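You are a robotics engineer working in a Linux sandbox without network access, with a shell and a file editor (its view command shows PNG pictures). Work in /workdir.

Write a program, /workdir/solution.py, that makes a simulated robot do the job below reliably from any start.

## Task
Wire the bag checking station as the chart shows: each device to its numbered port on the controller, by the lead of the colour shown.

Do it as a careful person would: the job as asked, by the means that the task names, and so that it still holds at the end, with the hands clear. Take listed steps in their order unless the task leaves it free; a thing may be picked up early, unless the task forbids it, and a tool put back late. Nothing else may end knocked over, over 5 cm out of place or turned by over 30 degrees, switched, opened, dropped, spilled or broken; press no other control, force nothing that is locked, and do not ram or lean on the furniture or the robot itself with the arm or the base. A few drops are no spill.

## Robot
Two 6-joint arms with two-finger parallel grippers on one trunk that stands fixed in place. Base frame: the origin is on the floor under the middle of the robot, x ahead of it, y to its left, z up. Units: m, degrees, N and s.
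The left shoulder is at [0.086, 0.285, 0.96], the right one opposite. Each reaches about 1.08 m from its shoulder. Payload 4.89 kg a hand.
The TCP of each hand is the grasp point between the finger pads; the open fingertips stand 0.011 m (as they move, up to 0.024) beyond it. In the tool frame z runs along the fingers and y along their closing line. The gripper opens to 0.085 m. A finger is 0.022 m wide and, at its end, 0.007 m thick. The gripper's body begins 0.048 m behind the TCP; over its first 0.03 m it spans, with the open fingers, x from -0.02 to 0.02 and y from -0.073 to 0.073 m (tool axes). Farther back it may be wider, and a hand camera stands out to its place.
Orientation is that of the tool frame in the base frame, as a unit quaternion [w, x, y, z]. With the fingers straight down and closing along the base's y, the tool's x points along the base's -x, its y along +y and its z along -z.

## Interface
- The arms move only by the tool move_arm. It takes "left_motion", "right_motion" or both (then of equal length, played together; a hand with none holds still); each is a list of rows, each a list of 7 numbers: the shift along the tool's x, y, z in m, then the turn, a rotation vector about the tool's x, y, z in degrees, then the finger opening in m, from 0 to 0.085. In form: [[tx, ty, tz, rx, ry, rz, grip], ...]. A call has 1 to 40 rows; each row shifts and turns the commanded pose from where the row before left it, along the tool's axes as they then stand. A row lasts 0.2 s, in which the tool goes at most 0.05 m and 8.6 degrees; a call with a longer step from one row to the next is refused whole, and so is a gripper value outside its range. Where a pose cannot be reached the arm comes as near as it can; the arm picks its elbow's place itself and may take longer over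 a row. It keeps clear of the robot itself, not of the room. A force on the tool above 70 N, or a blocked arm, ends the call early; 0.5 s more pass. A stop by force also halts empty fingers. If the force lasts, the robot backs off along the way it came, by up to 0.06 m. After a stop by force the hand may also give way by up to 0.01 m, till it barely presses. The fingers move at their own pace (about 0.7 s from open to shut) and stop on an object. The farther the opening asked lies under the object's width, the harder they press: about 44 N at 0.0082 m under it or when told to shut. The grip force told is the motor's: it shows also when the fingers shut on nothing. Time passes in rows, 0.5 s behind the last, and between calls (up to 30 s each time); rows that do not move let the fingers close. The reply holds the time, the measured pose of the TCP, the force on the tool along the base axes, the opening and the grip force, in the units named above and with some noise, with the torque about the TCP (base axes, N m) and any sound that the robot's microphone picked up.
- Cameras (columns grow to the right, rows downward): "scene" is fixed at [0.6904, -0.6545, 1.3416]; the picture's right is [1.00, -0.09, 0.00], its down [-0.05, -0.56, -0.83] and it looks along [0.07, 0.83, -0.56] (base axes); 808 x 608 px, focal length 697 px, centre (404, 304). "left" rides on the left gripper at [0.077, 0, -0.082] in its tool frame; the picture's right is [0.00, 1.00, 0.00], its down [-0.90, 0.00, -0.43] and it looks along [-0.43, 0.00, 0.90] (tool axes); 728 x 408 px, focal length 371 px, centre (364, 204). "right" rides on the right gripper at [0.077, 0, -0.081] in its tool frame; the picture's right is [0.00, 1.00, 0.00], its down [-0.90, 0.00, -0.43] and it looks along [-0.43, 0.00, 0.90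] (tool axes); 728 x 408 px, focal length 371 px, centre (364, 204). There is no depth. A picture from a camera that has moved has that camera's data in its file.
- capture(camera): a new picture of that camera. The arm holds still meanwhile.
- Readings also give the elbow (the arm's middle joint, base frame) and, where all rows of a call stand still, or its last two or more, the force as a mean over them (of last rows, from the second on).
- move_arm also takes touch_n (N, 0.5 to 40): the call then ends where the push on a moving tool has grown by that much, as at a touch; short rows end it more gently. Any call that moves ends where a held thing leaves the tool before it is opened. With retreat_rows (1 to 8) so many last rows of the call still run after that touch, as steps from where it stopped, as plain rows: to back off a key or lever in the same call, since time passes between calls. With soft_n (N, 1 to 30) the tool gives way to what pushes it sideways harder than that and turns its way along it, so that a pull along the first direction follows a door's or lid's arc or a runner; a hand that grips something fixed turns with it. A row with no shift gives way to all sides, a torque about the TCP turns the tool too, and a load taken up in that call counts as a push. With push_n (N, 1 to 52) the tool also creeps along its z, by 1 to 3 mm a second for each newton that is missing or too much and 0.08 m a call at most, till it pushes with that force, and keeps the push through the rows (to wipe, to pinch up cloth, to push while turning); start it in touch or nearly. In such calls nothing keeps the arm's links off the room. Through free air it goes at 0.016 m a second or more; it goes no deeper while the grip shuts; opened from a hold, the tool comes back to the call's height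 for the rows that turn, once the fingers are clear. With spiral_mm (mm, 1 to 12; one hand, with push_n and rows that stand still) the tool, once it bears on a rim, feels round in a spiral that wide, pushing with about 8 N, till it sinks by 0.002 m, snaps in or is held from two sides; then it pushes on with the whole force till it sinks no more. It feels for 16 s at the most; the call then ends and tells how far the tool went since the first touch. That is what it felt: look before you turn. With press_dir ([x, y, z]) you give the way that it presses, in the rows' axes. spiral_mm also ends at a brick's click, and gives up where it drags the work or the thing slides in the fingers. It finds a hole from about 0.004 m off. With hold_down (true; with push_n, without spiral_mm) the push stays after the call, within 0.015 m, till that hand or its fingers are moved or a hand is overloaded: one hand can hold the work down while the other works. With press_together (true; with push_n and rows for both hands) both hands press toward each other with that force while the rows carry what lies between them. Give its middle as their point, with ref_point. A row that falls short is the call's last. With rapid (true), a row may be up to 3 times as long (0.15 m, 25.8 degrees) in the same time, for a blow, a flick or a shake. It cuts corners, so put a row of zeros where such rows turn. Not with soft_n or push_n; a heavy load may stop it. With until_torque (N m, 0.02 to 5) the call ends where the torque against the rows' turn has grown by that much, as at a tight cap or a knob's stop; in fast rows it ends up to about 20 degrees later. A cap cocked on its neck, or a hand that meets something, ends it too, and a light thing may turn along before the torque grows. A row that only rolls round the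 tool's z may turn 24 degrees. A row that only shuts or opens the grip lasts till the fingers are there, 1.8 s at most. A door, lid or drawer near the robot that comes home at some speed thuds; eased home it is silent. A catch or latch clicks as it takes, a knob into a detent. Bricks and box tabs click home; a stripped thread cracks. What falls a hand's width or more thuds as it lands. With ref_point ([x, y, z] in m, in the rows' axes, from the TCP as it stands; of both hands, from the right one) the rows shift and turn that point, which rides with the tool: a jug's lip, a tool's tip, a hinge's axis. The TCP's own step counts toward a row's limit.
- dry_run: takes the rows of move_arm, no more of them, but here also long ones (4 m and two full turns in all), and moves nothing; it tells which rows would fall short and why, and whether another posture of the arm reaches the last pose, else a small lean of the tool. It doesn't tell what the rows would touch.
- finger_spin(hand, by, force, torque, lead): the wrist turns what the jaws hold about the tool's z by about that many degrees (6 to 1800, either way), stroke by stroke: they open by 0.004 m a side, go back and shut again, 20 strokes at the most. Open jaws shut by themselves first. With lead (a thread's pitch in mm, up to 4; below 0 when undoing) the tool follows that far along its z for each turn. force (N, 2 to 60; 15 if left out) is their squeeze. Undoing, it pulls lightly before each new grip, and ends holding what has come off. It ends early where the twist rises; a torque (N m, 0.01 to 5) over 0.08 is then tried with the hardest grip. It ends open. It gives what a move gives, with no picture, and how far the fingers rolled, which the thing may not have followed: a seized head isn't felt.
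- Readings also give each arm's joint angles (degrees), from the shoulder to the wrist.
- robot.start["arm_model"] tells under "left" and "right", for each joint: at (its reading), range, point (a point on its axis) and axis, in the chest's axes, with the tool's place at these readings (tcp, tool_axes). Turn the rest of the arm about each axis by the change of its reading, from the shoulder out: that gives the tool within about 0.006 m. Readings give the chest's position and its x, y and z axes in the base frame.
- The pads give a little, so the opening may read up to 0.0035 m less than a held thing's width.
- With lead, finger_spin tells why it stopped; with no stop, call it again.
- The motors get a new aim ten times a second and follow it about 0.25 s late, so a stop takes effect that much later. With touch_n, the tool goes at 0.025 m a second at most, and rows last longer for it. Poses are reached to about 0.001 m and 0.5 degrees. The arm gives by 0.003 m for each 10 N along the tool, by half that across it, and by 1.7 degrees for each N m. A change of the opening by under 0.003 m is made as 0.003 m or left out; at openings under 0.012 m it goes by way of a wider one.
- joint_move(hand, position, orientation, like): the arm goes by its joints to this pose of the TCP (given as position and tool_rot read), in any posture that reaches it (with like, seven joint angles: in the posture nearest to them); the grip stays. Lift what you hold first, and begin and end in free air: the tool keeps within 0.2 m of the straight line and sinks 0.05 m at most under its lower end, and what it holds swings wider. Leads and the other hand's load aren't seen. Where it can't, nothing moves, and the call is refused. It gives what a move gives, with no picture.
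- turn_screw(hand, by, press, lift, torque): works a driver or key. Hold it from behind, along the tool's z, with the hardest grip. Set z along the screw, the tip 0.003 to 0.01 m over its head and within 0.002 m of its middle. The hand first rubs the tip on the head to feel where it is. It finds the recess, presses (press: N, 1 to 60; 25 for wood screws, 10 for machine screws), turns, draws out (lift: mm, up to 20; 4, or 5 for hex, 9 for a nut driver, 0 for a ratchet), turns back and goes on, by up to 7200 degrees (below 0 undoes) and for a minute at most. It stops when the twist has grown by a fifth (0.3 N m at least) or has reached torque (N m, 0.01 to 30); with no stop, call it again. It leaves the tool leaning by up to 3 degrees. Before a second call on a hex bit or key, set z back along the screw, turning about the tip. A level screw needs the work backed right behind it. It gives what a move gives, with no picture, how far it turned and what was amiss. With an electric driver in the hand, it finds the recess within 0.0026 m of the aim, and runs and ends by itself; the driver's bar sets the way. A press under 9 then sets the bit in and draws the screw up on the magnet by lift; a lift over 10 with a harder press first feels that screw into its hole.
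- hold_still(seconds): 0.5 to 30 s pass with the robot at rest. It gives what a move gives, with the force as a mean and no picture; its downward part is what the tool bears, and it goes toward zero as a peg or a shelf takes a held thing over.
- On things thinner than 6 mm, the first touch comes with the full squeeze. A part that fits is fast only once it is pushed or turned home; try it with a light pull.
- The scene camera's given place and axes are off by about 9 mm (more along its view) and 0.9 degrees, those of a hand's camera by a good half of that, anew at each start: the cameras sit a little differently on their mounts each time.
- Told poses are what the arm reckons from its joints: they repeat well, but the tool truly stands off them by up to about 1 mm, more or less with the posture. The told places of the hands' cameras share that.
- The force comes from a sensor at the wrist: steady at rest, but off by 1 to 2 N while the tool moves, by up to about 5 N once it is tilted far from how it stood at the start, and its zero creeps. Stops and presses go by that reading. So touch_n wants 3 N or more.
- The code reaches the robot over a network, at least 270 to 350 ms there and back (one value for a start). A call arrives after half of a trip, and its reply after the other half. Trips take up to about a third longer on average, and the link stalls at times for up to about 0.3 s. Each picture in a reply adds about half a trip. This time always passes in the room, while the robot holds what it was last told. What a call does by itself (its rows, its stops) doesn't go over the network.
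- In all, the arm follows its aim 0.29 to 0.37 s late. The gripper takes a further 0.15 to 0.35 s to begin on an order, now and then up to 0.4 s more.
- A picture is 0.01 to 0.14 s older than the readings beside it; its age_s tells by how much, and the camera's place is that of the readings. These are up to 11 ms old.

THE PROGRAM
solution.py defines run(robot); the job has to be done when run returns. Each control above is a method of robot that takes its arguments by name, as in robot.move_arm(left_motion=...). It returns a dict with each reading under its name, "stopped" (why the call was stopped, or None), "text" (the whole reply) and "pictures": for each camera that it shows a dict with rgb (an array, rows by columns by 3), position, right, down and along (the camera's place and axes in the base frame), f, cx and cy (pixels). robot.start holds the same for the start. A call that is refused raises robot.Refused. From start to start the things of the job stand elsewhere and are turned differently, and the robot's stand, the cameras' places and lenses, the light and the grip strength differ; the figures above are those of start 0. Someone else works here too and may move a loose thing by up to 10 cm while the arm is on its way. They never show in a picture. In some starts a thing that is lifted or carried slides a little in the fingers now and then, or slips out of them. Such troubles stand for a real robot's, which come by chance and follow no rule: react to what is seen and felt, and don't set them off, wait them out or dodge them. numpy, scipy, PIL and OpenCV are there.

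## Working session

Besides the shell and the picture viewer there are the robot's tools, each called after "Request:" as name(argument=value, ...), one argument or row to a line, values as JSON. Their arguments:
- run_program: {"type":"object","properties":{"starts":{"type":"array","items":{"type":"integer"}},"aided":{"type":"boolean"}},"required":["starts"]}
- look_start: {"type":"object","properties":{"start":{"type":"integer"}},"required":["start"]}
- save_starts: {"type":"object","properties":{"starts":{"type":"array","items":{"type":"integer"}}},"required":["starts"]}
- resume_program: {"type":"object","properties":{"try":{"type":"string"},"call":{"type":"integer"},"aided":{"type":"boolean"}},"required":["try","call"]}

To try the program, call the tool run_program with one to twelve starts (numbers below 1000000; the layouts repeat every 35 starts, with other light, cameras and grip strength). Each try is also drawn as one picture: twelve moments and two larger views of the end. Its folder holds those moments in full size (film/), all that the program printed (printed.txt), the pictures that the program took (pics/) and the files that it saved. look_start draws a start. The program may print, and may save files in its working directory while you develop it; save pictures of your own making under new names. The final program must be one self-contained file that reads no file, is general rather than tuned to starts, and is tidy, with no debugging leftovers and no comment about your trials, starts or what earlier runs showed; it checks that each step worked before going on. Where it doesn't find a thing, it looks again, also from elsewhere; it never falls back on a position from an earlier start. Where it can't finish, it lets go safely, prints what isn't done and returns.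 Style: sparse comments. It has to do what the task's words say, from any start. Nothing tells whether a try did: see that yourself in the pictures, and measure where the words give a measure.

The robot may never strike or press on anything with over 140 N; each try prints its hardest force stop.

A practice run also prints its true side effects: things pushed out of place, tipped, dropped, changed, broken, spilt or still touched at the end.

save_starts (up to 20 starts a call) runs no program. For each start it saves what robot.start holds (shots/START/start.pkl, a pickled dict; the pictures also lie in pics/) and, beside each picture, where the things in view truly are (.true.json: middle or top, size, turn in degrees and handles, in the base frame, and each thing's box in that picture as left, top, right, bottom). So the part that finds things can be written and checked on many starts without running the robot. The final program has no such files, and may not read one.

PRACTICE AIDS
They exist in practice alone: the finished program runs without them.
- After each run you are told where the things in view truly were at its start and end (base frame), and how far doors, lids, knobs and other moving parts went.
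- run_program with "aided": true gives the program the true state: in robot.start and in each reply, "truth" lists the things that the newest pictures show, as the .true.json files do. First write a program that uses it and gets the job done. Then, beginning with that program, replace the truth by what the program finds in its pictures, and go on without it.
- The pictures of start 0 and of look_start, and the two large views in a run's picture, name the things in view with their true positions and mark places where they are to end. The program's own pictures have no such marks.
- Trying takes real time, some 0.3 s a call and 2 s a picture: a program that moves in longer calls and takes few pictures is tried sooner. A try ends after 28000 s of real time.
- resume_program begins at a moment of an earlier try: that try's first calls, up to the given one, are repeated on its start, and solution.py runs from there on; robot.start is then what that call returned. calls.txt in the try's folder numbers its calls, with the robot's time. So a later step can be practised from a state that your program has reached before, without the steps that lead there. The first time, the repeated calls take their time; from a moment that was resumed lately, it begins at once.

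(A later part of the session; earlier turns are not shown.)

```bash
cd /workdir; cat src/25_chart.py src/30_plug.py src/35_table.py
```

```text
# ---------------------------------------------------------------- the chart

def word_shapes(grey):
    """A line of dark lettering cut to its extent and brought to one size, with and without its outer strokes."""
    ink = 1 - grey / np.maximum(cv2.morphologyEx(grey, cv2.MORPH_CLOSE, np.ones((11, 11))), 1)
    height = len(ink)
    _, _, boxes, middles = cv2.connectedComponentsWithStats((ink > 0.45 * np.percentile(ink, 98)).astype(np.uint8))
    letters = [box for box, middle in zip(boxes[1:], middles[1:])
               if 0.2 * height < box[3] < 0.75 * height and abs(middle[1] - height / 2) < 0.25 * height]
    lines = []
    for box in sorted(letters, key=lambda box: box[0]):
        if not lines or box[0] - max(b[0] + b[2] for b in lines[-1]) > 0.9 * box[3]:
            lines.append([])
        lines[-1].append(box)
    line = np.array(max(lines, key=lambda line: sum(box[4] for box in line), default=[]))
    shapes = []
    for part in (line, line[1:], line[:-1], line[1:-1]):
        if len(part):
            top, bottom = int(np.median(part[:, 1])), int(np.median(part[:, 1] + part[:, 3]))
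            cut = ink[top:bottom, part[0, 0]:(part[:, 0] + part[:, 2]).max()]
            if cut.shape[1] > 5 * cut.shape[0] > 0:
                shape = cv2.GaussianBlur(cv2.resize(cut, (160, 16), interpolation=cv2.INTER_AREA), (0, 0), 1.3)
                shape -= shape.mean(1, keepdims=True)
                shapes.append(shape / (np.linalg.norm(shape) + 1e-9))
    return shapes


def likeness(firsts, seconds):
    return max((float((np.roll(a, shift, 1) * b).sum()) for a in firsts for b in seconds for shift in (-2, -1, 0, 1, 2)),
               default=0.0)


def device_label(views, front, port):
    """The lettering over a device's port, from each view that shows most of its place."""
    strip = Strip(front, port.place + 0.019 * UP, 0.07, 0.011, 0.0004)
    return [shape for view in views if strip.draw(view, view.clear()).mean() > 0.7 for shape in word_shapes(strip.draw(view))]


def colour_bars(view, colour):
    """Both ends of each level stroke of a colour, the end on the robot's left first."""
    count, labels, boxes, _ = cv2.connectedComponentsWithStats(colour_mask(view, colour))
    bars = []
    for k in range(1, count):
        if boxes[k, 2] > 30 and boxes[k, 2] > 2.5 * boxes[k, 3]:
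            cells = np.argwhere(labels == k)[:, ::-1]
            part = (cells[:, 0] - boxes[k, 0]) / boxes[k, 2]
            bars.append(np.array([cells[part > 0.86].mean(0), cells[part < 0.14].mean(0)]))
    return bars


def read_chart(view):
    """Top to bottom, each row's lead colour and the lettering of its device."""
    choices = [[]]
    for colour in HUES:
        choices = [rows + [(colour, bar)] for rows in choices for bar in colour_bars(view, colour)]
    grid = np.array([[end, row] for row in range(4) for end in range(2)], np.float32)
    best = (1.5, None, None)
    for rows in choices:
        rows.sort(key=lambda row: -view.rays(row[1][0])[1][2])
        ends = np.vstack([bar for _, bar in rows]).astype(np.float32)
        plane = cv2.findHomography(grid, ends)[0]
        if plane is not None:
            miss = np.abs(cv2.perspectiveTransform(grid[None], plane)[0] - ends).max()
            best = min(best, (miss, rows, plane), key=lambda item: item[0])
    _, rows, plane = best
    if rows is None:
        raise Trouble("the chart's four rows were not found")
    chart = []
    for number, (colour, _) in enumerate(rows):
        cut = plane @ np.array([[2.1 / 400, 0, 1.05], [0, 0.8 / 50, number - 0.4], [0, 0, 1]])
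        grey = cv2.warpPerspective(view.grey.astype(np.float32), cut, (400, 50), flags=cv2.INTER_CUBIC | cv2.WARP_INVERSE_MAP)
        chart.append((colour, word_shapes(grey)))
    return chart


# ---------------------------------------------------------------- plugs

def ring(x, radius):
    angles = np.arange(16) * np.pi / 8
    return np.c_[np.full(16, x), radius * np.cos(angles), radius * np.sin(angles)]


def rounded_box(half, radius):
    steps = np.vstack([np.eye(3), np.sqrt(0.5) * (1 - np.eye(3))]) * radius
    return np.vstack([(np.array(half) - radius + steps) * signs for signs in box_corners(*[(-1, 1)] * 3)])


class Model:
    """A plug about the middle of its body, x toward its tip."""

    def __init__(self, shape, length, width, height, tip):
        self.length, self.width, self.height, self.tip = length, width, height, tip
        half = length / 2
        self.boot = np.vstack([ring(-half, 0.0036), ring(-half - 0.011, 0.0026), ring(-half - 0.016, 0.0026)])
        if shape == "square":
            self.body = rounded_box((half, width / 2, height / 2), 0.0012)
            self.metal = box_corners((half, half + tip), (-0.006, 0.006), (-0.004, 0.004))
        else:
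            self.body = np.vstack([ring(half, width / 2), ring(-half + 0.001, width / 2), ring(-half, width / 2 - 0.001)])
            self.metal = np.vstack([ring(half, 0.0028), ring(half + tip, 0.002)])


MODELS = {"square": Model("square", 0.028, 0.016, 0.014, 0.012), "round": Model("round", 0.028, 0.014, 0.014, 0.009)}


@dataclass(eq=False)
class Plug:
    """pose holds the body's middle, then heading, pitch (tip up) and roll."""
    colour: str
    shape: str
    pose: np.ndarray
    fit: float = 0.0

    @property
    def model(self):
        return MODELS[self.shape]

    @property
    def place(self):
        return self.pose[:3]

    @property
    def heading(self):
        return self.pose[3]

    def points(self, local, pose=None):
        pose = self.pose if pose is None else pose
        axes = Rotation.from_euler("ZYX", pose[3:] * [1, -1, 1], degrees=True).as_matrix()
        return pose[:3] + np.asarray(local) @ axes.T

    def tip(self):
        return self.points([self.model.length / 2 + self.model.tip, 0, 0])


def sample(image, pixels):
    return map_coordinates(image, [pixels[..., 1], pixels[..., 0]], order=1, mode="constant", output=np.float32)


def depth_inside(corners, pixels):
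    """How far pixels lie inside the convex hull of the corners."""
    hull = cv2.convexHull(corners.astype(np.float32))[:, 0]
    edges = np.roll(hull, -1, 0) - hull
    inward = np.c_[-edges[:, 1], edges[:, 0]] / (np.linalg.norm(edges, axis=1, keepdims=True) + 1e-9)
    return (pixels @ inward.T - (hull * inward).sum(1)).min(1)


def outline(view, plug, count=64):
    """Points of the body on its outline in the view, with the outward ways there."""
    body = plug.model.body
    corners = view.pixels(plug.points(body))
    order = cv2.convexHull(corners.astype(np.float32), returnPoints=False)[:, 0]
    edges = corners[np.roll(order, -1)] - corners[order]
    lengths = np.linalg.norm(edges, axis=1) + 1e-9
    ends = np.cumsum(lengths)
    at = (np.arange(count) + 0.5) / count * ends[-1]
    edge = np.searchsorted(ends, at)
    part = (1 - (ends[edge] - at) / lengths[edge])[:, None]
    local = body[order[edge]] * (1 - part) + body[np.roll(order, -1)[edge]] * part
    outward = np.c_[edges[edge, 1], -edges[edge, 0]] / lengths[edge, None]
    pixels = view.pixels(plug.points(local))
    keep = depth_inside(view.pixels(plug.points(plug.model.boot)), pixels) < -1.5
    if (view.pose()[0] - plug.place) @ toward(plug.heading) > plug.model.length / 2:
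        keep &= depth_inside(view.pixels(plug.points(plug.model.metal)), pixels) < -1.0
    height, width = view.grey.shape
    keep &= np.all((pixels > 3) & (pixels < (width - 4, height - 4)), axis=1)
    return local[keep], pixels[keep], outward[keep]


def colour_edges(view, colour, pixels, outward, reach):
    """How far outward the colour ends at each pixel; NaN where it does not."""
    steps = np.arange(-reach - 3, reach + 3.01, 0.5)
    line = pixels[:, None] + steps[:, None] * outward[:, None]
    level = sample(chroma(view, colour), line)
    inside = sample(colour_mask(view, colour), line)
    fall = -gaussian_filter1d(level, 1.2, axis=1, order=1)
    middle = slice(6, len(steps) - 6)
    ends = (inside[:, :-12] + inside[:, 2:-10] > 1.2) & (level[:, 12:] < 0.45 * level[:, 1:-11])
    best = np.argmax(fall[:, middle] * ends * np.exp(-0.5 * (steps[middle] / reach) ** 2), axis=1)
    rows = np.arange(len(pixels))
    a, b, c = (fall[rows, best + 6 + k] for k in (-1, 0, 1))
    found = steps[best + 6] + 0.5 * np.clip(0.5 * (a - c) / np.minimum(a - 2 * b + c, -1e-9), -1, 1)
    return np.where(ends[rows, best] & (b > 0), found, np.nan)


def fit_plug(views, plug, slack, reaches=(0.005, 0.003, 0.0015, 0.001), anchor=None):
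    """Moves the model till its outline lies on the colour's edge; slack tells how far each figure may be off."""
    anchor = plug.pose.copy() if anchor is None else anchor
    plug, slack = Plug(plug.colour, plug.shape, plug.pose.copy()), np.array(slack, float)
    for reach in reaches:
        marks, total = [], 0
        for view in views:
            scale = view.lens[0, 0] / np.linalg.norm(plug.place - view.pose()[0])
            local, pixels, outward = outline(view, plug)
            total += len(local)
            if len(local):
                shift = colour_edges(view, plug.colour, pixels, outward, max(2.0, round(reach * scale)))
                ok = np.isfinite(shift)
                marks.append((view, local[ok], pixels[ok] + shift[ok, None] * outward[ok], outward[ok], scale))
        if sum(len(mark[1]) for mark in marks) < 12:
            return plug

        def misses(pose):
            return np.concatenate([((view.pixels(plug.points(local, pose)) - edge) * outward).sum(1) / scale
                                   for view, local, edge, outward, scale in marks])

        soft = max(0.0003, reach / 3)
        plug.pose = least_squares(lambda pose: np.r_[soft * np.arcsinh(misses(pose) / soft) / 0.0008, (pose - anchor) / slack],
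                                  plug.pose, x_scale=[0.001] * 3 + [3.0] * 3, max_nfev=6).x
    plug.fit = float(np.exp(-0.5 * (misses(plug.pose) / 0.0008) ** 2).sum() / max(total, 40))
    return plug


# ---------------------------------------------------------------- what lies on the table

def cover(view, parts, grow=0):
    """1 on the pixels of these convex pieces."""
    mask = np.zeros(view.grey.shape, np.uint8)
    for part in parts:
        corners = np.clip(view.pixels(part), -3e3, 3e3) * 16
        cv2.fillConvexPoly(mask, cv2.convexHull(corners.astype(np.int32)), 1, shift=4)
    return cv2.dilate(mask, disc(grow))


def disc(radius):
    return cv2.getStructuringElement(cv2.MORPH_ELLIPSE, (2 * round(radius) + 1,) * 2)


def magnification(view, place):
    return view.lens[0, 0] / np.linalg.norm(place - view.pose()[0])


def evidence(view, colour):
    """1 on the colour, 0 off it, a half where another lead or the hand may hide it."""
    if ("evidence", colour) not in view.kept:
        others = cv2.dilate(np.max([colour_mask(view, c) for c in HUES if c != colour], 0), disc(1))
        level = np.where(colour_mask(view, colour), 1.0, 0.5 * others)
        view.kept["evidence", colour] = np.where(view.clear(), level - 0.5, 0.0).astype(np.float32)
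    return view.kept["evidence", colour]


def lying_scores(views, colour, shape, places, headings):
    """How well a level plug explains the colour at each place and heading, from -1 to 1."""
    model = MODELS[shape]
    x, y = model.length / 2, model.width / 2
    groups = [(0.40, [(a * x, b * y, 0, 0) for a in (-0.8, -0.4, 0, 0.4, 0.8) for b in (-0.7, 0, 0.7)]),
              (0.20, [(-x - a, 0, 0, 0) for a in (0.004, 0.008, 0.012, 0.016)]),
              (-0.15, [(x, b * y, 1, 0) for b in (-0.6, 0, 0.6)] + [(x + 0.004, 0, 1, 0)]),
              (-0.15, [(a * x, b * y, 0, b) for a in (-0.7, 0, 0.7) for b in (-1, 1)]),
              (-0.10, [(-x - a, b * y, -1, 0) for a in (0.001, 0.006) for b in (-1, 1)])]
    marks = np.array([mark for _, group in groups for mark in group])
    weights = np.concatenate([[weight / len(group)] * len(group) for weight, group in groups])
    axes = np.array([turn("z", heading)[:, :2] for heading in headings])
    offsets, outward = (np.einsum("hij,mj->hmi", axes, marks[:, k:k + 2]) for k in (0, 2))
    total = 0
    for view in views:
        sight = places - view.pose()[0]
        lean = np.einsum("hmi,pi->phm", outward, sight / np.abs(sight[:, 2:]))
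        points = places[:, None, None] + offsets + outward * (0.002 + 0.4 * model.height * np.abs(lean))[..., None]
        total = total + 2 * sample(evidence(view, colour), view.pixels(points)) @ weights
    return total / len(views)


def plug_parts(plug):
    return [plug.points(part) for part in (plug.model.body, plug.model.boot, plug.model.metal)]


def likeliest_plugs(view, colour, shape, height, front):
    """Rough poses of what looks like plugs at this height."""
    cell, corner = 0.002, front.at(-0.8, height)
    flat = view.flatten(evidence(view, colour) + 0.5, corner, front.rightward * cell, -front.inward * cell, (800, 220))
    own = view.flatten(colour_mask(view, colour), corner, front.rightward * cell, -front.inward * cell, (800, 220))
    filled = cv2.filter2D(flat, -1, disc(3) / disc(3).sum(), borderType=cv2.BORDER_CONSTANT)
    some = cv2.filter2D(own.astype(np.float32), -1, disc(3) / disc(3).sum(), borderType=cv2.BORDER_CONSTANT)
    rows, columns = np.nonzero((filled > 0.7) & (some > 0.35) & ~cv2.erode(own, disc(11)).astype(bool))
    if not len(rows):
        return []
    places = (corner + np.outer(columns, front.rightward * cell) - np.outer(rows, front.inward * cell))[:1500]
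    headings = np.arange(-180, 180, 10.0)
    scores = lying_scores([view], colour, shape, places, headings)
    found = []
    while scores.max() > 0.45 and len(found) < 6:
        k, h = np.unravel_index(np.argmax(scores), scores.shape)
        found.append(Plug(colour, shape, np.r_[places[k], headings[h], 0, 0]))
        scores[np.linalg.norm(places - places[k], axis=1) < 0.011] = -1
    return found


def shows(view, plug):
    return sample(view.clear(), view.pixels(plug.points(plug.model.body))).mean() > 0.9


def apart(first, second):
    """The least distance between the axes of two plugs' bodies."""
    axis = np.outer(np.linspace(-0.011, 0.011, 7), [1, 0, 0])
    return cKDTree(first.points(axis)).query(second.points(axis))[0].min()


def find_plugs(views, colour, shape, table, front, seated=()):
    """The loose plugs of a lead, the surest first."""
    found = []
    for view in views:
        for guess in likeliest_plugs(view, colour, shape, table + MODELS[shape].height / 2, front):
            if any(np.linalg.norm(guess.place - plug.place) < 0.004 and abs(wrap(guess.heading - plug.heading)) < 20
                   and plug.fit > 0.7 for plug in found):
                continue
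            showing = [v for v in views if shows(v, guess)]
            slack = [0.01, 0.01, 0.004 if len(showing) > 1 else 0.001, 20, 6, 6 if shape == "square" else 0.1]
            plug = fit_plug(showing, guess, slack) if showing else guess
            if plug.fit > 0.3:
                if plug.place[2] < guess.place[2] + 0.003:
                    plug = fit_plug(showing, plug, [0.01, 0.01, 0.0002, *slack[3:]], (0.002, 0.001), guess.pose)
                likeness = lying_scores(showing, colour, shape, plug.place[None], [plug.heading])[0, 0]
                plug.fit = min(plug.fit, 1.0) * likeness
                found.append(plug)
    plugs = []
    for plug in sorted(found, key=lambda plug: -plug.fit):
        if plug.fit > 0.2 and all(apart(plug, other) > 0.009 for other in [*plugs, *seated]):
            plugs.append(plug)
    return plugs[:2 - len(seated)]


def look_again(view, plug, front):
    """The plug as a close view has it."""
    guesses = [plug] + [guess for guess in likeliest_plugs(view, plug.colour, plug.shape, plug.place[2], front)
                        if np.linalg.norm(guess.place - plug.place) < 0.01 and abs(wrap(guess.heading - plug.heading)) < 45]
    slack = [0.01, 0.01, 0.0007, 20, 4, 6 if plug.shape == "square" else 0.1]
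    found = max((fit_plug([view], guess, slack) for guess in guesses), key=lambda found: found.fit)
    if found.fit < 0.4 or np.linalg.norm(found.place - plug.place) > 0.008:
        raise Trouble("the plug is no longer where it was")
    return found


def fit_held(view, plug, held):
    """The plug between the fingers, which may have slid or swung in them; a swing too small to be seen well is none."""
    place, axes = view.tool
    heading = heading_of(axes[:, 1]) - 90
    pitch = np.degrees(np.arctan2(axes[:, 2] @ toward(heading), -axes[2, 2])) - TILT
    best = None
    for slide, swing in ((0, 0), (0.006, 0), (-0.006, 0), (0, 20), (0, -20)):
        middle = place + axes @ held + slide * toward(heading)
        guess = Plug(plug.colour, plug.shape, np.r_[middle, heading, pitch + swing, 0])
        found = fit_plug([view], guess, [0.003, 0.002, 0.003, 1, 6, 1], reaches=(0.004, 0.002, 0.001, 0.001))
        if best is None or found.fit > best.fit + 0.03:
            best = found
        if best.fit > 0.9:
            break
    if best.fit < 0.5:
        raise Trouble("the plug does not sit well in the fingers")
    if -4 < best.pose[4] - pitch < 6:
        best.pose[4] = pitch
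        best = fit_plug([view], best, [0.003, 0.002, 0.003, 1, 0.1, 1], reaches=(0.001, 0.001))
    return best


def plug_in_port(view, seat):
    """The plug where it shows in its port, home or part way out."""
    guesses = [Plug(seat.colour, seat.shape, np.r_[seat.points([-out, 0, 0]), seat.pose[3:]]) for out in (0.0, 0.006)]
    return max((fit_plug([view], guess, [0.004, 0.002, 0.0003, 5, 2, 2]) for guess in guesses), key=lambda found: found.fit)


def cord_offset(view, colour, pinch, table):
    """The shift across the fingers that brings the cord midway between them."""
    across, steps = toward(pinch.heading + 90), np.arange(-0.008, 0.0081, 0.0005)
    middle = pinch.point * [1, 1, 0] + (table + 0.002) * UP - 0.006 * (pinch.tilt > 0) * toward(pinch.heading)
    points = middle + np.multiply.outer(steps, across) + np.multiply.outer([-0.004, 0, 0.004], toward(pinch.heading))[:, None]
    levels = gaussian_filter1d(sample(colour_mask(view, colour), view.pixels(points)).mean(0), 3)
    best = np.argmax(levels * (1 - 30 * np.abs(steps)))
    if levels[best] < 0.5:
        raise Trouble("the cord is no longer where it was")
    return steps[best] * across
```

```bash
cd /workdir; cat src/50_arms.py; sed -n 1,250p src/60_job.py
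```

```text
# ---------------------------------------------------------------- moving

def steps_between(start, goal, step):
    """Poses on the straight way from one pose to another, the goal last."""
    spin = Rotation.from_matrix(start[1].T @ goal[1]).as_rotvec()
    count = max(1, int(np.ceil(max(np.linalg.norm(goal[0] - start[0]) / step, np.degrees(np.linalg.norm(spin)) / 7.5))))
    return [(start[0] + (goal[0] - start[0]) * part, start[1] @ Rotation.from_rotvec(spin * part).as_matrix())
            for part in np.arange(1, count + 1) / count]


class Arms:
    def __init__(self, robot):
        self.robot, self.reading, self.heard = robot, robot.start, set()
        self.openings = dict.fromkeys(HANDS, 0.085)
        self.mounts = {hand: np.zeros(6) for hand in HANDS}

    def pose(self, hand):
        turned = Rotation.from_quat(np.roll(self.reading[f"{hand}_tool_rot"], -1))
        return np.array(self.reading[f"{hand}_position"]), turned.as_matrix()

    def width(self, hand):
        return self.reading[f"{hand}_gripper_width"]

    def force(self, hand):
        return np.array(self.reading[f"{hand}_wrist_force"])

    def path(self, hand, way, step=0.04):
        poses = [self.pose(hand)]
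        for goal in way:
            poses += steps_between(poses[-1], goal, step)
        return poses

    def rows(self, hand, way, step=0.04):
        poses = self.path(hand, way, step)
        return [np.r_[(b[0] - a[0]) @ a[1], Rotation.from_matrix(a[1].T @ b[1]).as_rotvec(degrees=True),
                      self.openings[hand]].tolist() for a, b in zip(poses, poses[1:])]

    def play(self, motions, **options):
        """Runs rows for one hand or both; tells whether they were stopped."""
        count = max(map(len, motions.values()))
        motions = {f"{hand}_motion": rows + [[0.0] * 6 + rows[-1][6:]] * (count - len(rows)) for hand, rows in motions.items()}
        for first in range(0, count, 40):
            try:
                self.reading = self.robot.move_arm(**{name: rows[first:first + 40] for name, rows in motions.items()}, **options)
            except self.robot.Refused as refusal:
                raise Trouble(f"a move was refused: {refusal}") from None
            self.listen(self.reading)
            if self.reading["stopped"]:
                return True
        return False

    def miss(self, hand, goal):
        """How far the fingertips are from where this pose has them."""
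        place, axes = self.pose(hand)
        return np.linalg.norm(place - goal[0]) + 0.05 * Rotation.from_matrix(axes.T @ goal[1]).magnitude()

    def go(self, ways, within=0.006, step=0.04, **options):
        """Takes each hand along its poses, through free air."""
        for _ in range(3):
            if self.play({hand: self.rows(hand, way, step) for hand, way in ways.items()}, **options):
                raise Trouble("a move was stopped: " + self.reading["stopped"])
            ways = {hand: way[-1:] for hand, way in ways.items() if self.miss(hand, way[-1]) > within}
            if not ways:
                return
        if any(self.miss(hand, way[-1]) > within + 0.003 for hand, way in ways.items()):
            raise Trouble("a pose was not reached")

    def feel(self, hand, shift, force=3.5, step=0.002):
        """Creeps on till a touch; tells whether there was one."""
        place, axes = self.pose(hand)
        return self.play({hand: self.rows(hand, [(place + shift, axes)], step)}, touch_n=force)

    def listen(self, reply):
        """A plug snaps as it goes home and pops as it comes out."""
        self.heard |= {sound for sound in ("snap", "pop") if sound in str(reply.get("heard"))}

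    def grip(self, hand, opening):
        self.openings[hand] = min(opening, 0.085)
        self.play({hand: [[0.0] * 6 + [self.openings[hand]]] * 2})

    def look(self, hand):
        reply = self.robot.capture(camera=hand)
        self.listen(reply)
        return View(reply["pictures"][hand], hand, self.mounts, self.pose(hand), self.width(hand))

# ---------------------------------------------------------------- the job

@dataclass(eq=False)
class Lead:
    colour: str
    number: int
    ports: list
    hand: str
    tried: list = field(default_factory=list)

    @property
    def shape(self):
        return self.ports[0].shape

    @property
    def open_ports(self):
        return [port for port in self.ports if not port.seated]

    def tries(self, kind, place, within=0.01):
        return sum(done == kind and np.linalg.norm((place - there)[:2]) < within for done, there in self.tried)


class Job:
    def __init__(self, robot):
        self.arms = Arms(robot)
        self.linkages = {hand: Linkage(robot.start, hand) for hand in HANDS}
        self.benches, self.seen, self.ports, self.leads = {}, {}, [], []
        self.views = {hand: [] for hand in HANDS}

    # -------- getting to know the station

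    def look_with_both(self, poses):
        self.arms.go({hand: [pose] for hand, pose in zip(HANDS, poses)}, within=0.02)
        views = [self.arms.look(hand) for hand in HANDS]
        for view in views:
            self.views[view.hand].append(view)
        return views

    def find_front(self):
        points = []
        for ahead, tilt in ((0.73, 30), (0.68, 35), (0.78, 40)):
            pairs = [self.look_with_both([(np.array([ahead, y + shift, 0.96]), tool_axes(0, tilt)) for y in (0.3, -0.04)])
                     for shift in (0.07, -0.03)]
            points += [stereo_points(*pair) for pair in zip(*pairs)]
            with suppress(Trouble):
                return upright_plane(np.vstack(points))
        raise Trouble("the fronts of the boxes were not found")

    def survey_from(self, front, stands):
        for along, gap, height, heading, tilt in stands:
            places = [front.at(front.along(np.array([front.point[0], y, 0])) + along, front.point[2] + height) - gap * front.inward
                      for y in (0.3, -0.04)]
            self.look_with_both([(place, tool_axes(front.heading + heading, tilt)) for place in places])

    def survey(self):
        front = self.find_front()
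        self.survey_from(front, [(0, 0.09, 0.13, 0, 0), (0.02, 0.095, 0.08, -30, 25), (0.07, 0.095, 0.055, 0, 30),
                                 (-0.05, 0.095, 0.055, 0, 30), (-0.02, 0.095, 0.08, 30, 25)])
        fronts = {hand: calibrate(self.views[hand], front) for hand in HANDS}
        for more in ([(-0.12, 0.1, 0.07, 0, 30), (0.12, 0.1, 0.07, 0, 30)], [(-0.1, 0.13, 0.1, 25, 30), (0.1, 0.13, 0.1, -25, 30)], []):
            self.ports = merged([find_ports(self.views[hand], fronts[hand]) for hand in HANDS], front)
            if sorted(port.on_controller for port in self.ports) == [False] * 4 + [True] * 4:
                break
            self.survey_from(front, more)
        else:
            raise Trouble("the eight ports were not all found")
        table = np.median([port.place[2] for port in self.ports]) - 0.038
        self.benches = {hand: Bench(fronts[hand], table, self.ports, self.linkages[hand]) for hand in HANDS}
        self.arms.go({hand: [self.rest(hand)] for hand in HANDS}, within=0.02)
        self.read_wiring()
        for hand in HANDS:
            self.touch_table(hand)

    def rest(self, hand):
        return np.array([0.55, 0.4 if hand == "left" else -0.3, 1.02]), tool_axes(0, 0)

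    def read_wiring(self):
        bench = self.benches["left"]
        sockets = [port for port in self.ports if port.on_controller]
        devices = [port for port in self.ports if not port.on_controller]
        labels = [[shape for hand in HANDS for shape in device_label(self.views[hand], self.benches[hand].front, port)]
                  for port in devices]
        middle = bench.front.along(np.mean([port.place for port in sockets], 0))
        for along, gap, height, tilt in ((0, 0.01, 0.32, 40), (0.06, 0.0, 0.36, 35), (-0.05, -0.03, 0.33, 33), (0.02, 0.11, 0.28, 52)):
            self.travel("left", (bench.at(middle + along, gap, height), tool_axes(bench.front.heading, tilt)))
            with suppress(Trouble):
                chart = read_chart(self.arms.look("left"))
                match = np.array([[likeness(words, label) * (socket.shape == device.shape) for device, label in zip(devices, labels)]
                                  for (_, words), socket in zip(chart, sockets)])
                rows, columns = linear_sum_assignment(-match)
                if np.sort(match[rows, columns])[1] > 0.6 and match[rows, columns].min() > 0:
                    for row, column in zip(rows, columns):
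                        hand = "left" if bench.front.along(devices[column].place) < middle else "right"
                        self.leads.append(Lead(chart[row][0], row + 1, [sockets[row], devices[column]], hand))
                    return
        raise Trouble("the chart could not be read")

    def touch_table(self, hand):
        bench, views = self.benches[hand], self.overview(hand)
        self.seen[hand] = views
        around = box_corners(np.arange(-0.03, 0.031, 0.004), np.arange(-0.03, 0.031, 0.004), (0.0, 0.01))
        middle = bench.front.along(self.arms.pose(hand)[0])
        spots = [bench.at(middle + along, gap, 0.0) for gap in (0.15, 0.12, 0.18, 0.09, 0.21)
                 for along in sorted(np.arange(-0.2, 0.21, 0.02), key=abs)]
        clutter = Clutter(views, spots[0], margin=0.004)
        self.arms.openings[hand] = 0.016
        for spot in sorted(spots, key=lambda spot: clutter.taken(spot + around).sum())[:6]:
            self.travel(hand, Grasp(spot + 0.015 * UP, 0, 0, 0.016).pose())
            touched = self.arms.feel(hand, -0.03 * UP)
            height = self.arms.pose(hand)[0][2] - fingertip(self.arms.width(hand))
            self.rise(hand)
            if touched and height < bench.table + 0.007:
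                bench.table = height
                return
        raise Trouble("the table was not felt")

    # -------- moving about

    def rise(self, hand):
        """Straight back out along the fingers, then up clear of the station."""
        bench, (place, axes) = self.benches[hand], self.arms.pose(hand)
        if place[2] < bench.table + 0.15:
            back = place - 0.05 * axes[:, 2]
            high = bench.at(bench.front.along(back), max(bench.front.gap(back), 0.07), max(0.17, back[2] - bench.table))
            self.arms.go({hand: [(back, axes), (high, axes)]}, within=0.02)

    def travel(self, hand, goal, within=0.006):
        """Takes the empty hand to a pose from above, the other hand out of its way."""
        other = other_than(hand)
        if self.arms.miss(other, self.rest(other)) > 0.03:
            self.rise(other)
            self.arms.go({other: [self.rest(other)]}, within=0.02)
        self.rise(hand)
        bench, way = self.benches[hand], [goal]
        if goal[0][2] < bench.table + 0.15:
            way.insert(0, (bench.at(bench.front.along(goal[0]), max(bench.front.gap(goal[0]), 0.07), 0.17), goal[1]))
        self.guarded(hand, way, within=within)

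    def guarded(self, hand, way, **options):
        if not self.benches[hand].allows(self.arms.path(hand, way, 0.015)[1:], self.arms.openings[hand]):
            raise Trouble("the arm has no room for its way")
        self.arms.go({hand: way}, **options)

    def overview(self, hand, shift=0.0, out=0.0):
        bench = self.benches[hand]
        first, last = (bench.front.along(self.ports[k].place) for k in (0, -1))
        middle = first + (last - first) * (0.22 if hand == "left" else 0.78)
        inward = 1 if hand == "left" else -1
        self.rise(hand)
        self.arms.openings[hand], views = 0.085, []
        for along, gap, height, tilt in ((0.1, 0.15, 0.19, 9), (0.0, 0.16, 0.33, -8), (0.11, 0.15, 0.2, -20)):
            poses = [(bench.at(middle + (along + shift - back) * inward, gap + out + back / 2, height), tool_axes(bench.front.heading, tilt))
                     for back in (0.0, 0.02, 0.04, 0.07, 0.1)]
            self.travel(hand, next((pose for pose in poses if bench.allows([pose], 0.085)), poses[-1]), within=0.03)
            views.append(self.arms.look(hand))
        return [views[1], views[0], views[2]]

    # -------- one plug

    def loose_plugs(self, hand, views, lead):
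        bench = self.benches[hand]
        seated = [bench.seat(port, lead.colour) for port in lead.ports if port.seated]
        return find_plugs(views, lead.colour, lead.shape, bench.table, bench.front, seated)

    def close_look(self, hand, plug, grasp):
        self.arms.openings[hand] = 0.04
        self.travel(hand, grasp.pose(0.045))
        view = self.arms.look(hand)
        return view, look_again(view, plug, self.benches[hand].front)

    def come_down(self, hand, grasp, beyond):
        """Lowers the open fingers along themselves, at most this far beyond the grasp; tells whether they touched."""
        self.arms.openings[hand] = grasp.opening
        self.guarded(hand, [grasp.pose(0.022)], within=0.0018)
        place, axes = self.arms.pose(hand)
        touched = self.arms.feel(hand, ((grasp.pose()[0] - place) @ axes[:, 2] + beyond) * axes[:, 2], step=0.003)
        if self.arms.pose(hand)[0][2] > grasp.pose()[0][2] + 0.005:
            raise Trouble("the fingers came down on something")
        return touched

    def pick(self, hand, views, plug):
        bench = self.benches[hand]
        plug.pose[2] += bench.table - self.benches[views[0].hand].table
        near, plug = self.close_look(hand, plug, plug_grasp(plug))
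        grasp = plan_grasp(bench, [*views, near], plug, 0.002)
        if grasp is None:
            raise Trouble("there is no room to take the plug")
        if self.come_down(hand, grasp, 0.005):
            place, axes = self.arms.pose(hand)
            self.arms.go({hand: [(place + 0.001 * UP, axes)]})
        self.arms.grip(hand, 0.0)
        if not self.holds(hand, plug):
            raise Trouble("the fingers did not get the plug")
        place, axes = self.arms.pose(hand)
        return (plug.place - place) @ axes * [1, 0, 1]

    def holds(self, hand, plug):
        return -0.003 < self.arms.width(hand) - plug.model.width < 0.0015

    def carry(self, hand, plug, held, port):
        bench, (place, axes) = self.benches[hand], self.arms.pose(hand)
        ahead = tool_axes(bench.front.heading, TILT)
        standoff = bench.seat(port, plug.colour).place - bench.front.inward * (plug.model.tip + 0.018) - ahead @ held
        way = [(place + 0.02 * UP, axes),
               (bench.at(bench.front.along(place), max(bench.front.gap(place), 0.1), 0.1), axes),
               (bench.at(bench.front.along(standoff), 0.09, 0.1), ahead), (standoff, ahead)]
        self.guarded(hand, way, within=0.003, touch_n=9)
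        if not self.holds(hand, plug):
            raise Trouble("the plug slipped out of the fingers")

    def aim(self, hand, plug, held, port):
        """Sets the held plug level and square before its port; gives its middle and its tip in tool axes."""
        front, view, (place, axes) = self.benches[hand].front, self.arms.look(hand), self.arms.pose(hand)
        seen = fit_held(view, plug, held)
        port.place = sight_port(view, front, port)
        level = turn("z", front.heading) @ turn("y", seen.pose[4]) @ turn("z", -front.heading)
        square = turn("z", wrap(front.heading - heading_of(-axes[:, 0]))) @ level @ axes
        tip = (seen.tip() - place) @ axes
        self.guarded(hand, [(port.place - 0.004 * front.inward - square @ tip, square)], within=0.002)
        return (seen.place - place) @ axes, tip

    def push(self, hand, strokes, free):
        """Pushes till the plug snaps, easing off any force across its way and rocking it if it binds.

        free is the force with no load."""
        inward = self.benches[hand].front.inward
        rocking = [turn(axis, degrees) for axis, degrees in product("yz", (-3, 6, -3))]
        for stroke, rock in [*((stroke, np.eye(3)) for stroke in strokes), *((0.001, rock) for rock in rocking * 2)]:
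            if "snap" in self.arms.heard:
                return True
            (place, axes), load = self.arms.pose(hand), self.arms.force(hand) - free
            give = np.clip((load - load @ inward * inward) / 6000, -0.001, 0.001)
            goal = (place + stroke * inward * (-load @ inward < 28) + give, rock @ axes)
            self.arms.play({hand: self.arms.rows(hand, [goal], 0.003)}, touch_n=36)
        return "snap" in self.arms.heard

    def insert(self, hand, plug, held, port):
        front = self.benches[hand].front
        for _ in range(3):
            held, tip = self.aim(hand, plug, held, port)
            free = self.arms.force(hand)
            self.arms.heard.discard("snap")
            if self.arms.feel(hand, 0.008 * front.inward, force=10, step=0.001):
                press = (front.inward @ self.arms.pose(hand)[1]).tolist()
                self.arms.play({hand: [[0.0] * 7] * 3}, push_n=10, spiral_mm=4, press_dir=press)
            place, axes = self.arms.pose(hand)
            rest = plug.model.tip + front.gap(place + axes @ tip)
            if self.push(hand, (rest / 2, rest / 2 + 0.003, 0.003, 0.003), free):
                return
```

```bash
cd /workdir; sed -n 251,460p src/60_job.py; cat dev/hook.py; cat tools/tr.sh tools/t_plan.py
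```

```text
            if front.gap(fit_held(self.arms.look(hand), plug, held).tip()) < -0.005:
                return self.press_home(hand, plug, port)
            place, axes = self.arms.pose(hand)
            self.arms.go({hand: [(place + (front.gap(place + axes @ tip) - 0.018) * front.inward, axes)]}, step=0.005, within=0.012)
            if not self.holds(hand, plug):
                raise Trouble("the plug slipped out of the fingers")
        raise Trouble("the plug did not find its port")

    def behind(self, hand, plug, port):
        """A hold on the boot of a plug that stands in its port."""
        front = self.benches[hand].front
        point = front.at(front.along(port.place), port.place[2] - 0.004) - (plug.model.length + 0.021) * front.inward
        return Grasp(point, front.heading, TILT, plug.model.width + 0.01)

    def press_home(self, hand, plug, port):
        """Pushes a plug from behind its body, where it cannot slide in the fingers."""
        behind = self.behind(hand, plug, port)
        self.arms.grip(hand, behind.opening)
        self.arms.go({hand: [behind.pose()]}, within=0.002, step=0.01)
        self.arms.grip(hand, 0.0)
        if not 0.002 < self.arms.width(hand) < 0.009:
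            raise Trouble("the plug did not stay in its port")
        self.arms.heard.discard("snap")
        self.push(hand, (0.005, *[0.003] * 5), self.arms.force(hand))

    def let_go(self, hand):
        """Sets down whatever the hand holds and comes away."""
        if self.arms.openings[hand] == 0 and self.arms.width(hand) > 0.0008 and hand in self.benches:
            bench, (place, axes) = self.benches[hand], self.arms.pose(hand)
            if place[2] > bench.table + 0.035:
                out = bench.at(bench.front.along(place), np.clip(bench.front.gap(place), 0.11, 0.22), place[2] - bench.table)
                with suppress(Trouble):
                    self.arms.go({hand: [(out, axes)]}, touch_n=9)
                self.arms.feel(hand, (bench.table + 0.029 - place[2]) * UP, step=0.005)
        self.release(hand)

    def release(self, hand):
        if self.arms.openings[hand] == 0:
            self.arms.grip(hand, self.arms.width(hand) + 0.012)
        self.rise(hand)

    def drag(self, hand, drag):
        """Draws a plug into the open by its cord."""
        pinch = drag.pinches[0]
        self.arms.openings[hand] = 0.04
        self.travel(hand, pinch.pose(0.04))
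        offset = cord_offset(self.arms.look(hand), drag.plug.colour, pinch, self.benches[hand].table)
        self.come_down(hand, replace(pinch, point=pinch.point + offset), 0.005)
        self.arms.grip(hand, 0.0)
        if not 0.0008 < self.arms.width(hand) < 0.0055:
            raise Trouble("the fingers did not get the cord")
        self.guarded(hand, drag.way(self.arms.pose(hand)), within=0.02, touch_n=5.5)
        self.release(hand)

    def lift(self, hand, lift):
        """Lays a plug in the open."""
        hold = lift.pinches[0]
        _, plug = self.close_look(hand, lift.plug, hold)
        self.come_down(hand, replace(hold, point=hold.point + (plug.place - lift.plug.place) * [1, 1, 0]), 0.0)
        self.arms.grip(hand, 0.0)
        if not -0.005 < self.arms.width(hand) - plug.model.width < 0.003:
            raise Trouble("the fingers did not get the plug")
        self.guarded(hand, lift.way(self.arms.pose(hand)), within=0.02, touch_n=5.5)
        self.release(hand)

    def port_for(self, lead, plug, plugs):
        """The open port that leaves the lead uncrossed, and how far it takes the plug from its twin."""
        ports = sorted(lead.open_ports, key=self.ports.index)
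        twin = next((other for other in plugs if other is not plug), None)
        if twin is None:
            return ports[0], 0.0
        side = np.sign((twin.place - plug.place) @ (toward(plug.heading + 90) + toward(twin.heading + 90)))
        port = ports[-1] if side > 0 else ports[0]
        return port, side * (port.place - twin.place) @ self.benches[lead.hand].front.rightward

    def search(self, lead):
        for shift, out in ((0.0, 0.0), (0.09, 0.04), (-0.05, 0.08)):
            views = self.overview(lead.hand, shift, out)
            plugs = self.loose_plugs(lead.hand, views, lead)
            if plugs:
                return views, sorted(plugs, key=lambda plug: self.benches[lead.hand].front.gap(plug.place))
        raise DeadEnd("no loose plug was seen")

    def hands_for(self, lead, port):
        return [hand for hand in (lead.hand, other_than(lead.hand)) if self.benches[hand].serves(port)]

    def taker(self, lead, views, plug, port):
        """The hand that can take the plug as it lies and bring it to the port."""
        hands = self.hands_for(lead, port) if lead.tries("pick", plug.place) < 2 else []
        return next((hand for hand in hands if plan_grasp(self.benches[hand], views, plug, 0.006)), None)

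    def connect(self, hand, views, plug, port):
        held = self.pick(hand, views, plug)
        self.carry(hand, plug, held, port)
        port.used = True
        self.insert(hand, plug, held, port)
        port.seated = plug.colour
        self.release(hand)

    def step(self, lead):
        """Looks at a lead and does the next thing for it; a plug near the boxes is drawn out before its twin is fixed."""
        views, plugs = self.search(lead)
        ready = []
        for plug in plugs:
            port, parting = self.port_for(lead, plug, plugs)
            hand = self.taker(lead, views, plug, port)
            if hand:
                ready.append((parting, hand, plug, port))
            elif not ready:
                takers = [self.benches[hand] for hand in self.hands_for(lead, port)]
                remedy = Remedies(self.benches[lead.hand], views, lead, plug).best(takers)
                if isinstance(remedy, Drag):
                    lead.tried.append(("drag", remedy.site.place))
                    return self.drag(lead.hand, remedy)
                if isinstance(remedy, Lift):
                    lead.tried.append(("lift", plug.place))
                    return self.lift(lead.hand, remedy)
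        if not ready:
            raise DeadEnd("no way to take a plug was found")
        _, hand, plug, port = max(ready, key=lambda option: option[0])
        lead.tried.append(("pick", plug.place))
        self.connect(hand, views, plug, port)

    # -------- all of them

    def stands_out(self, hand, seat):
        """How far a plug stands out of its port; None where it is not there."""
        bench, self.arms.openings[hand] = self.benches[hand], 0.085
        for aside, gap, tilt in ((0.0, 0.06, 10), (0.04, 0.05, 0), (-0.04, 0.08, 20)):
            pose = bench.at(bench.front.along(seat.place) + aside, gap, 0.15), tool_axes(bench.front.heading, tilt)
            if aside == 0 or bench.allows([pose], 0.085, 0.005):
                self.travel(hand, pose, within=0.02)
                found = plug_in_port(self.arms.look(hand), seat)
                if found.fit > 0.6:
                    return bench.front.gap(found.place) - bench.front.gap(seat.place)
        return None

    def review(self, lead, port):
        """Looks whether the plug is right home, and presses it there if it stands out."""
        hand, port.home = self.hands_for(lead, port)[0], False
        seat = self.benches[hand].seat(port, lead.colour)
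        for presses_left in (2, 1, 0):
            out = self.stands_out(hand, seat)
            port.seated, port.home = ("", False) if out is None else (lead.colour, out < 0.0013)
            if port.home or not port.seated or not presses_left:
                return
            behind = self.behind(hand, seat, port)
            self.arms.openings[hand] = behind.opening
            self.travel(hand, behind.pose(0.04))
            self.press_home(hand, seat, port)
            self.release(hand)

    def wire(self):
        def turn_of(lead):
            gaps = [self.benches[lead.hand].front.gap(plug.place) for plug in self.loose_plugs(lead.hand, self.seen[lead.hand], lead)]
            return min(gaps, default=1.0) + 0.2 * np.linalg.norm(lead.ports[0].place - lead.ports[1].place)

        order = sorted(self.leads, key=turn_of)
        for _ in range(5):
            for lead in order:
                for _ in range(8):
                    if not lead.open_ports or "pop" in self.arms.heard or not self.attempt(self.step, lead):
                        break
            self.arms.heard.clear()
            for port, lead in product(self.ports, order):
                if port.used and port in lead.ports:
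                    self.attempt(self.review, lead, port)
            if all(port.home for port in self.ports):
                return

    def attempt(self, action, lead, *more):
        """Tells whether it makes sense to go on with this lead."""
        try:
            action(lead, *more)
        except Trouble as trouble:
            print(f"{lead.colour} lead: {trouble}")
            for hand in HANDS:
                with suppress(Trouble):
                    self.let_go(hand)
            return not isinstance(trouble, DeadEnd)
        return True

    def finish(self):
        for hand in self.benches:
            with suppress(Trouble):
                self.let_go(hand)
                self.arms.go({hand: [self.rest(hand)]}, within=0.03)


def run(robot):
    job = Job(robot)
    try:
        job.survey()
        job.wire()
    except Trouble as trouble:
        print(f"Stopped: {trouble}")
    job.finish()
    for lead in job.leads:
        if not all(port.home for port in lead.ports):
            print(f"Not done: the {lead.colour} lead")


# ---------------- development logging
import pickle, time as _time
class _Rec:
    def __init__(s, robot): s.r = robot; s.start = robot.start; s.Refused = robot.Refused; s.log = [('start', {}, s.strip(robot.start))]; s.n = 0
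    def strip(s, r):
        r = dict(r)
        if r.get('pictures'): r['pictures'] = {c: {k: v for k, v in p.items() if k != 'rgb'} for c, p in r['pictures'].items()}
        return r
    def __getattr__(s, name):
        def call(**kw):
            r = getattr(s.r, name)(**kw); s.log.append((name, kw, s.strip(r))); _N[0] = len(s.log) - 1; _LAST[0] = r
            return r
        return call
_N = [0]; _LAST = [None]; _OUT = []
def _f(x):
    if isinstance(x, Plug): return f"{x.colour[0]}({x.pose[0]:.4f},{x.pose[1]:.4f},{x.pose[2]:.4f} h{x.pose[3]:.0f} p{x.pose[4]:.0f} r{x.pose[5]:.0f} f{x.fit:.2f})"
    if isinstance(x, Grasp): return f"G({x.point[0]:.3f},{x.point[1]:.3f} h{x.heading:.0f} t{x.tilt:.0f} w{x.opening:.3f} c{x.crowding:.0f})"
    if isinstance(x, Drag): return f"D(s{x.site.length:.3f} {_f(x.pinches[0])} swing{x.swing:.0f} draw{x.draw} -> {_f(x.landed())})"
    if isinstance(x, Lift): return f"L({_f(x.pinches[0])} swing{x.swing:.0f} draw0 -> {_f(x.landed())})"
    if isinstance(x, Port): return f"P({x.place[1]:.4f},{x.place[2]:.4f})"
    if isinstance(x, Lead): return x.colour
    if isinstance(x, (View, Bench, Front, Job, Arms, Remedies)): return ''
    if isinstance(x, np.ndarray): return str(np.round(x, 4).tolist()) if x.size < 5 else f'[{len(x)}]'
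    if isinstance(x, (list, tuple)): return ' '.join(filter(None, map(_f, x[:4])))
    if isinstance(x, float): return f'{x:.4f}'
    return str(x)
def _say(*a): _OUT.append(f'{_N[0]:3d} ' + ' '.join(map(str, a)))
def _spy(owner, name, args=False, result=True, pre=False, post=None):
    get = owner.get if isinstance(owner, dict) else lambda n: getattr(owner, n, None)
    f = get(name)
    if f is None: return
    def g(*a, **k):
        if pre: _say(name.upper(), _f([x for x in a if _f(x)]))
        try: r = f(*a, **k)
        except Trouble as e:
            if not getattr(e, 'said', 0): _say('  !!', name, e); e.said = 1
            raise
        if result: _say(' ', name, _f(a) if args else '', '->', _f(r), post(*a) if post else '')
        return r
    owner.__setitem__(name, g) if isinstance(owner, dict) else setattr(owner, name, g)
_G = globals()
for _n in ('find_plugs', 'plan_grasp', 'look_again', 'fit_held', 'sight_port', 'cord_offset'): _spy(_G, _n)
for _n in ('step', 'connect', 'press_home'): _spy(Job, _n, result=False, pre=True)
_spy(Remedies, 'best')
for _n in ('lift', 'drag', 'pick', 'carry', 'insert'): _spy(Job, _n, result=False)
_spy(Job, 'review', result=False); _spy(Job, 'stands_out', args=True); _spy(_G, 'plug_in_port')
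_spy(Job, 'come_down'); _spy(Job, 'touch_table', post=lambda s, h: s.benches[h].table)
_spy(Arms, 'grip', args=True, post=lambda s, h, o: (s.width(h), s.reading[h + '_gripper_force']))
_spy(Arms, 'feel', post=lambda s, h, *a: f"{s.pose(h)[0]} F{s.reading[h + '_wrist_force']}")
_play = Arms.play
def _p(s, m, **o):
    r = _play(s, m, **o); h = list(m)[0]
    if 'push_n' in o or s.reading.get('heard') or o.get('touch_n') == 36 or (r and o.get('touch_n', 99) > 5): _say('  play', 'spiral' if 'push_n' in o else o.get('touch_n'), s.pose(h)[0], s.reading[h + '_wrist_force'], s.reading.get('heard'), (s.reading['stopped'] or '')[26:90])
    return r
Arms.play = _p
_wire = Job.wire
def _w(j):
    pickle.dump((j.arms.mounts, {h: (b.front.point, b.front.heading, b.table) for h, b in j.benches.items()}, [(p.place, p.shape, p.on_controller) for p in j.ports]), open('state.pkl', 'wb'))
    _say('LEADS', [(int(l.number), l.colour, _f(l.ports)) for l in j.leads]); _wire(j)
Job.wire = _w
_run = run
def run(robot):
    rec = _Rec(robot)
    try: _run(rec)
    finally:
        _say('END t', _LAST[0].get('t'), 'cpu', round(_time.process_time(), 1))
        pickle.dump(rec.log, open('log.pkl', 'wb')); open('trace.txt', 'w').write('\n'.join(_OUT) + '\n')
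#!/bin/bash
# short trace
for r in "$@"; do echo "== $r"; grep -E "STEP|CONNECT|best|!!|PRESS|END|find_plugs" runs/$r/trace.txt | sed -E 's/,0\.74[0-9]+ / /g; s/ r-?[0-9]+ f/ f/g; s/(0\.[0-9]{3})[0-9]/\1/g; s/find_plugs  -> //; s/ +/ /g; s/best -> //; s/(CONNECT \w+) .* (G\(.*)/\1 \2/' | awk '/STEP/{s=$0;next} {print}' | uniq | cut -c1-150; done
# t_plan.py run:call:colour[:seated port digits[:which plug]]
exec(open('/workdir/tools/load.py').read())
ims=[];PORTS={'red':(4,0),'blue':(2,1),'yellow':(3,7),'green':(5,6)}
for a in sys.argv[1:]:
    run,n,col,*rest=a.split(':');R=Run(run).setup();vs=R.before(int(n),3);vs=[vs[1],vs[0],vs[2]];h=vs[0].hand;b=R.benches[h];t0=time.time()
    for c,ks in PORTS.items():
        for k in ks:
            if rest and str(k) in rest[0]: R.ports[k].seated=c
    lead=Lead(col,1,[R.ports[k] for k in PORTS[col]],h)
    im=top(vs[0])
    P=sorted(find_plugs(vs,col,SH[col],b.table,b.front,[b.seat(p,col) for p in lead.ports if p.seated]),key=lambda p:b.front.gap(p.place));p=P[int(rest[1]) if len(rest)>1 else 0]
    dplug(im,p,(255,255,255));g=plan_grasp(b,vs,p,.006)
    if g: dgrasp(im,g,(0,0,0))
    M=Remedies(b,vs,lead,p);cv2.polylines(im,[px(M.cord)],False,(0,255,255),1)
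    D=M.best([b]);t1=time.time()-t0
    print(a,'grasp',g and g.crowding,'drag %.2f lift %.2f'%(min([c for c,_ in M.drags()],default=9),min([c for c,_ in M.lifts()],default=9)),D and (type(D).__name__,round(D.pinches[0].heading),D.pinches[0].tilt,round(D.pinches[0].crowding),round(float(D.swing))),round(t1,1))
    if D: dgrasp(im,D.pinches[0],(255,255,0));dplug(im,D.landed(),(255,128,0));cv2.polylines(im,[px([w[0]+w[1][:,2]*.024 for w in D.way(D.pinches[0].pose())])],False,(255,128,0),1)
    ims+=[label(crop(im,h)[:330],a[9:])]
mont(ims,2,'/workdir/view/a.png')
```

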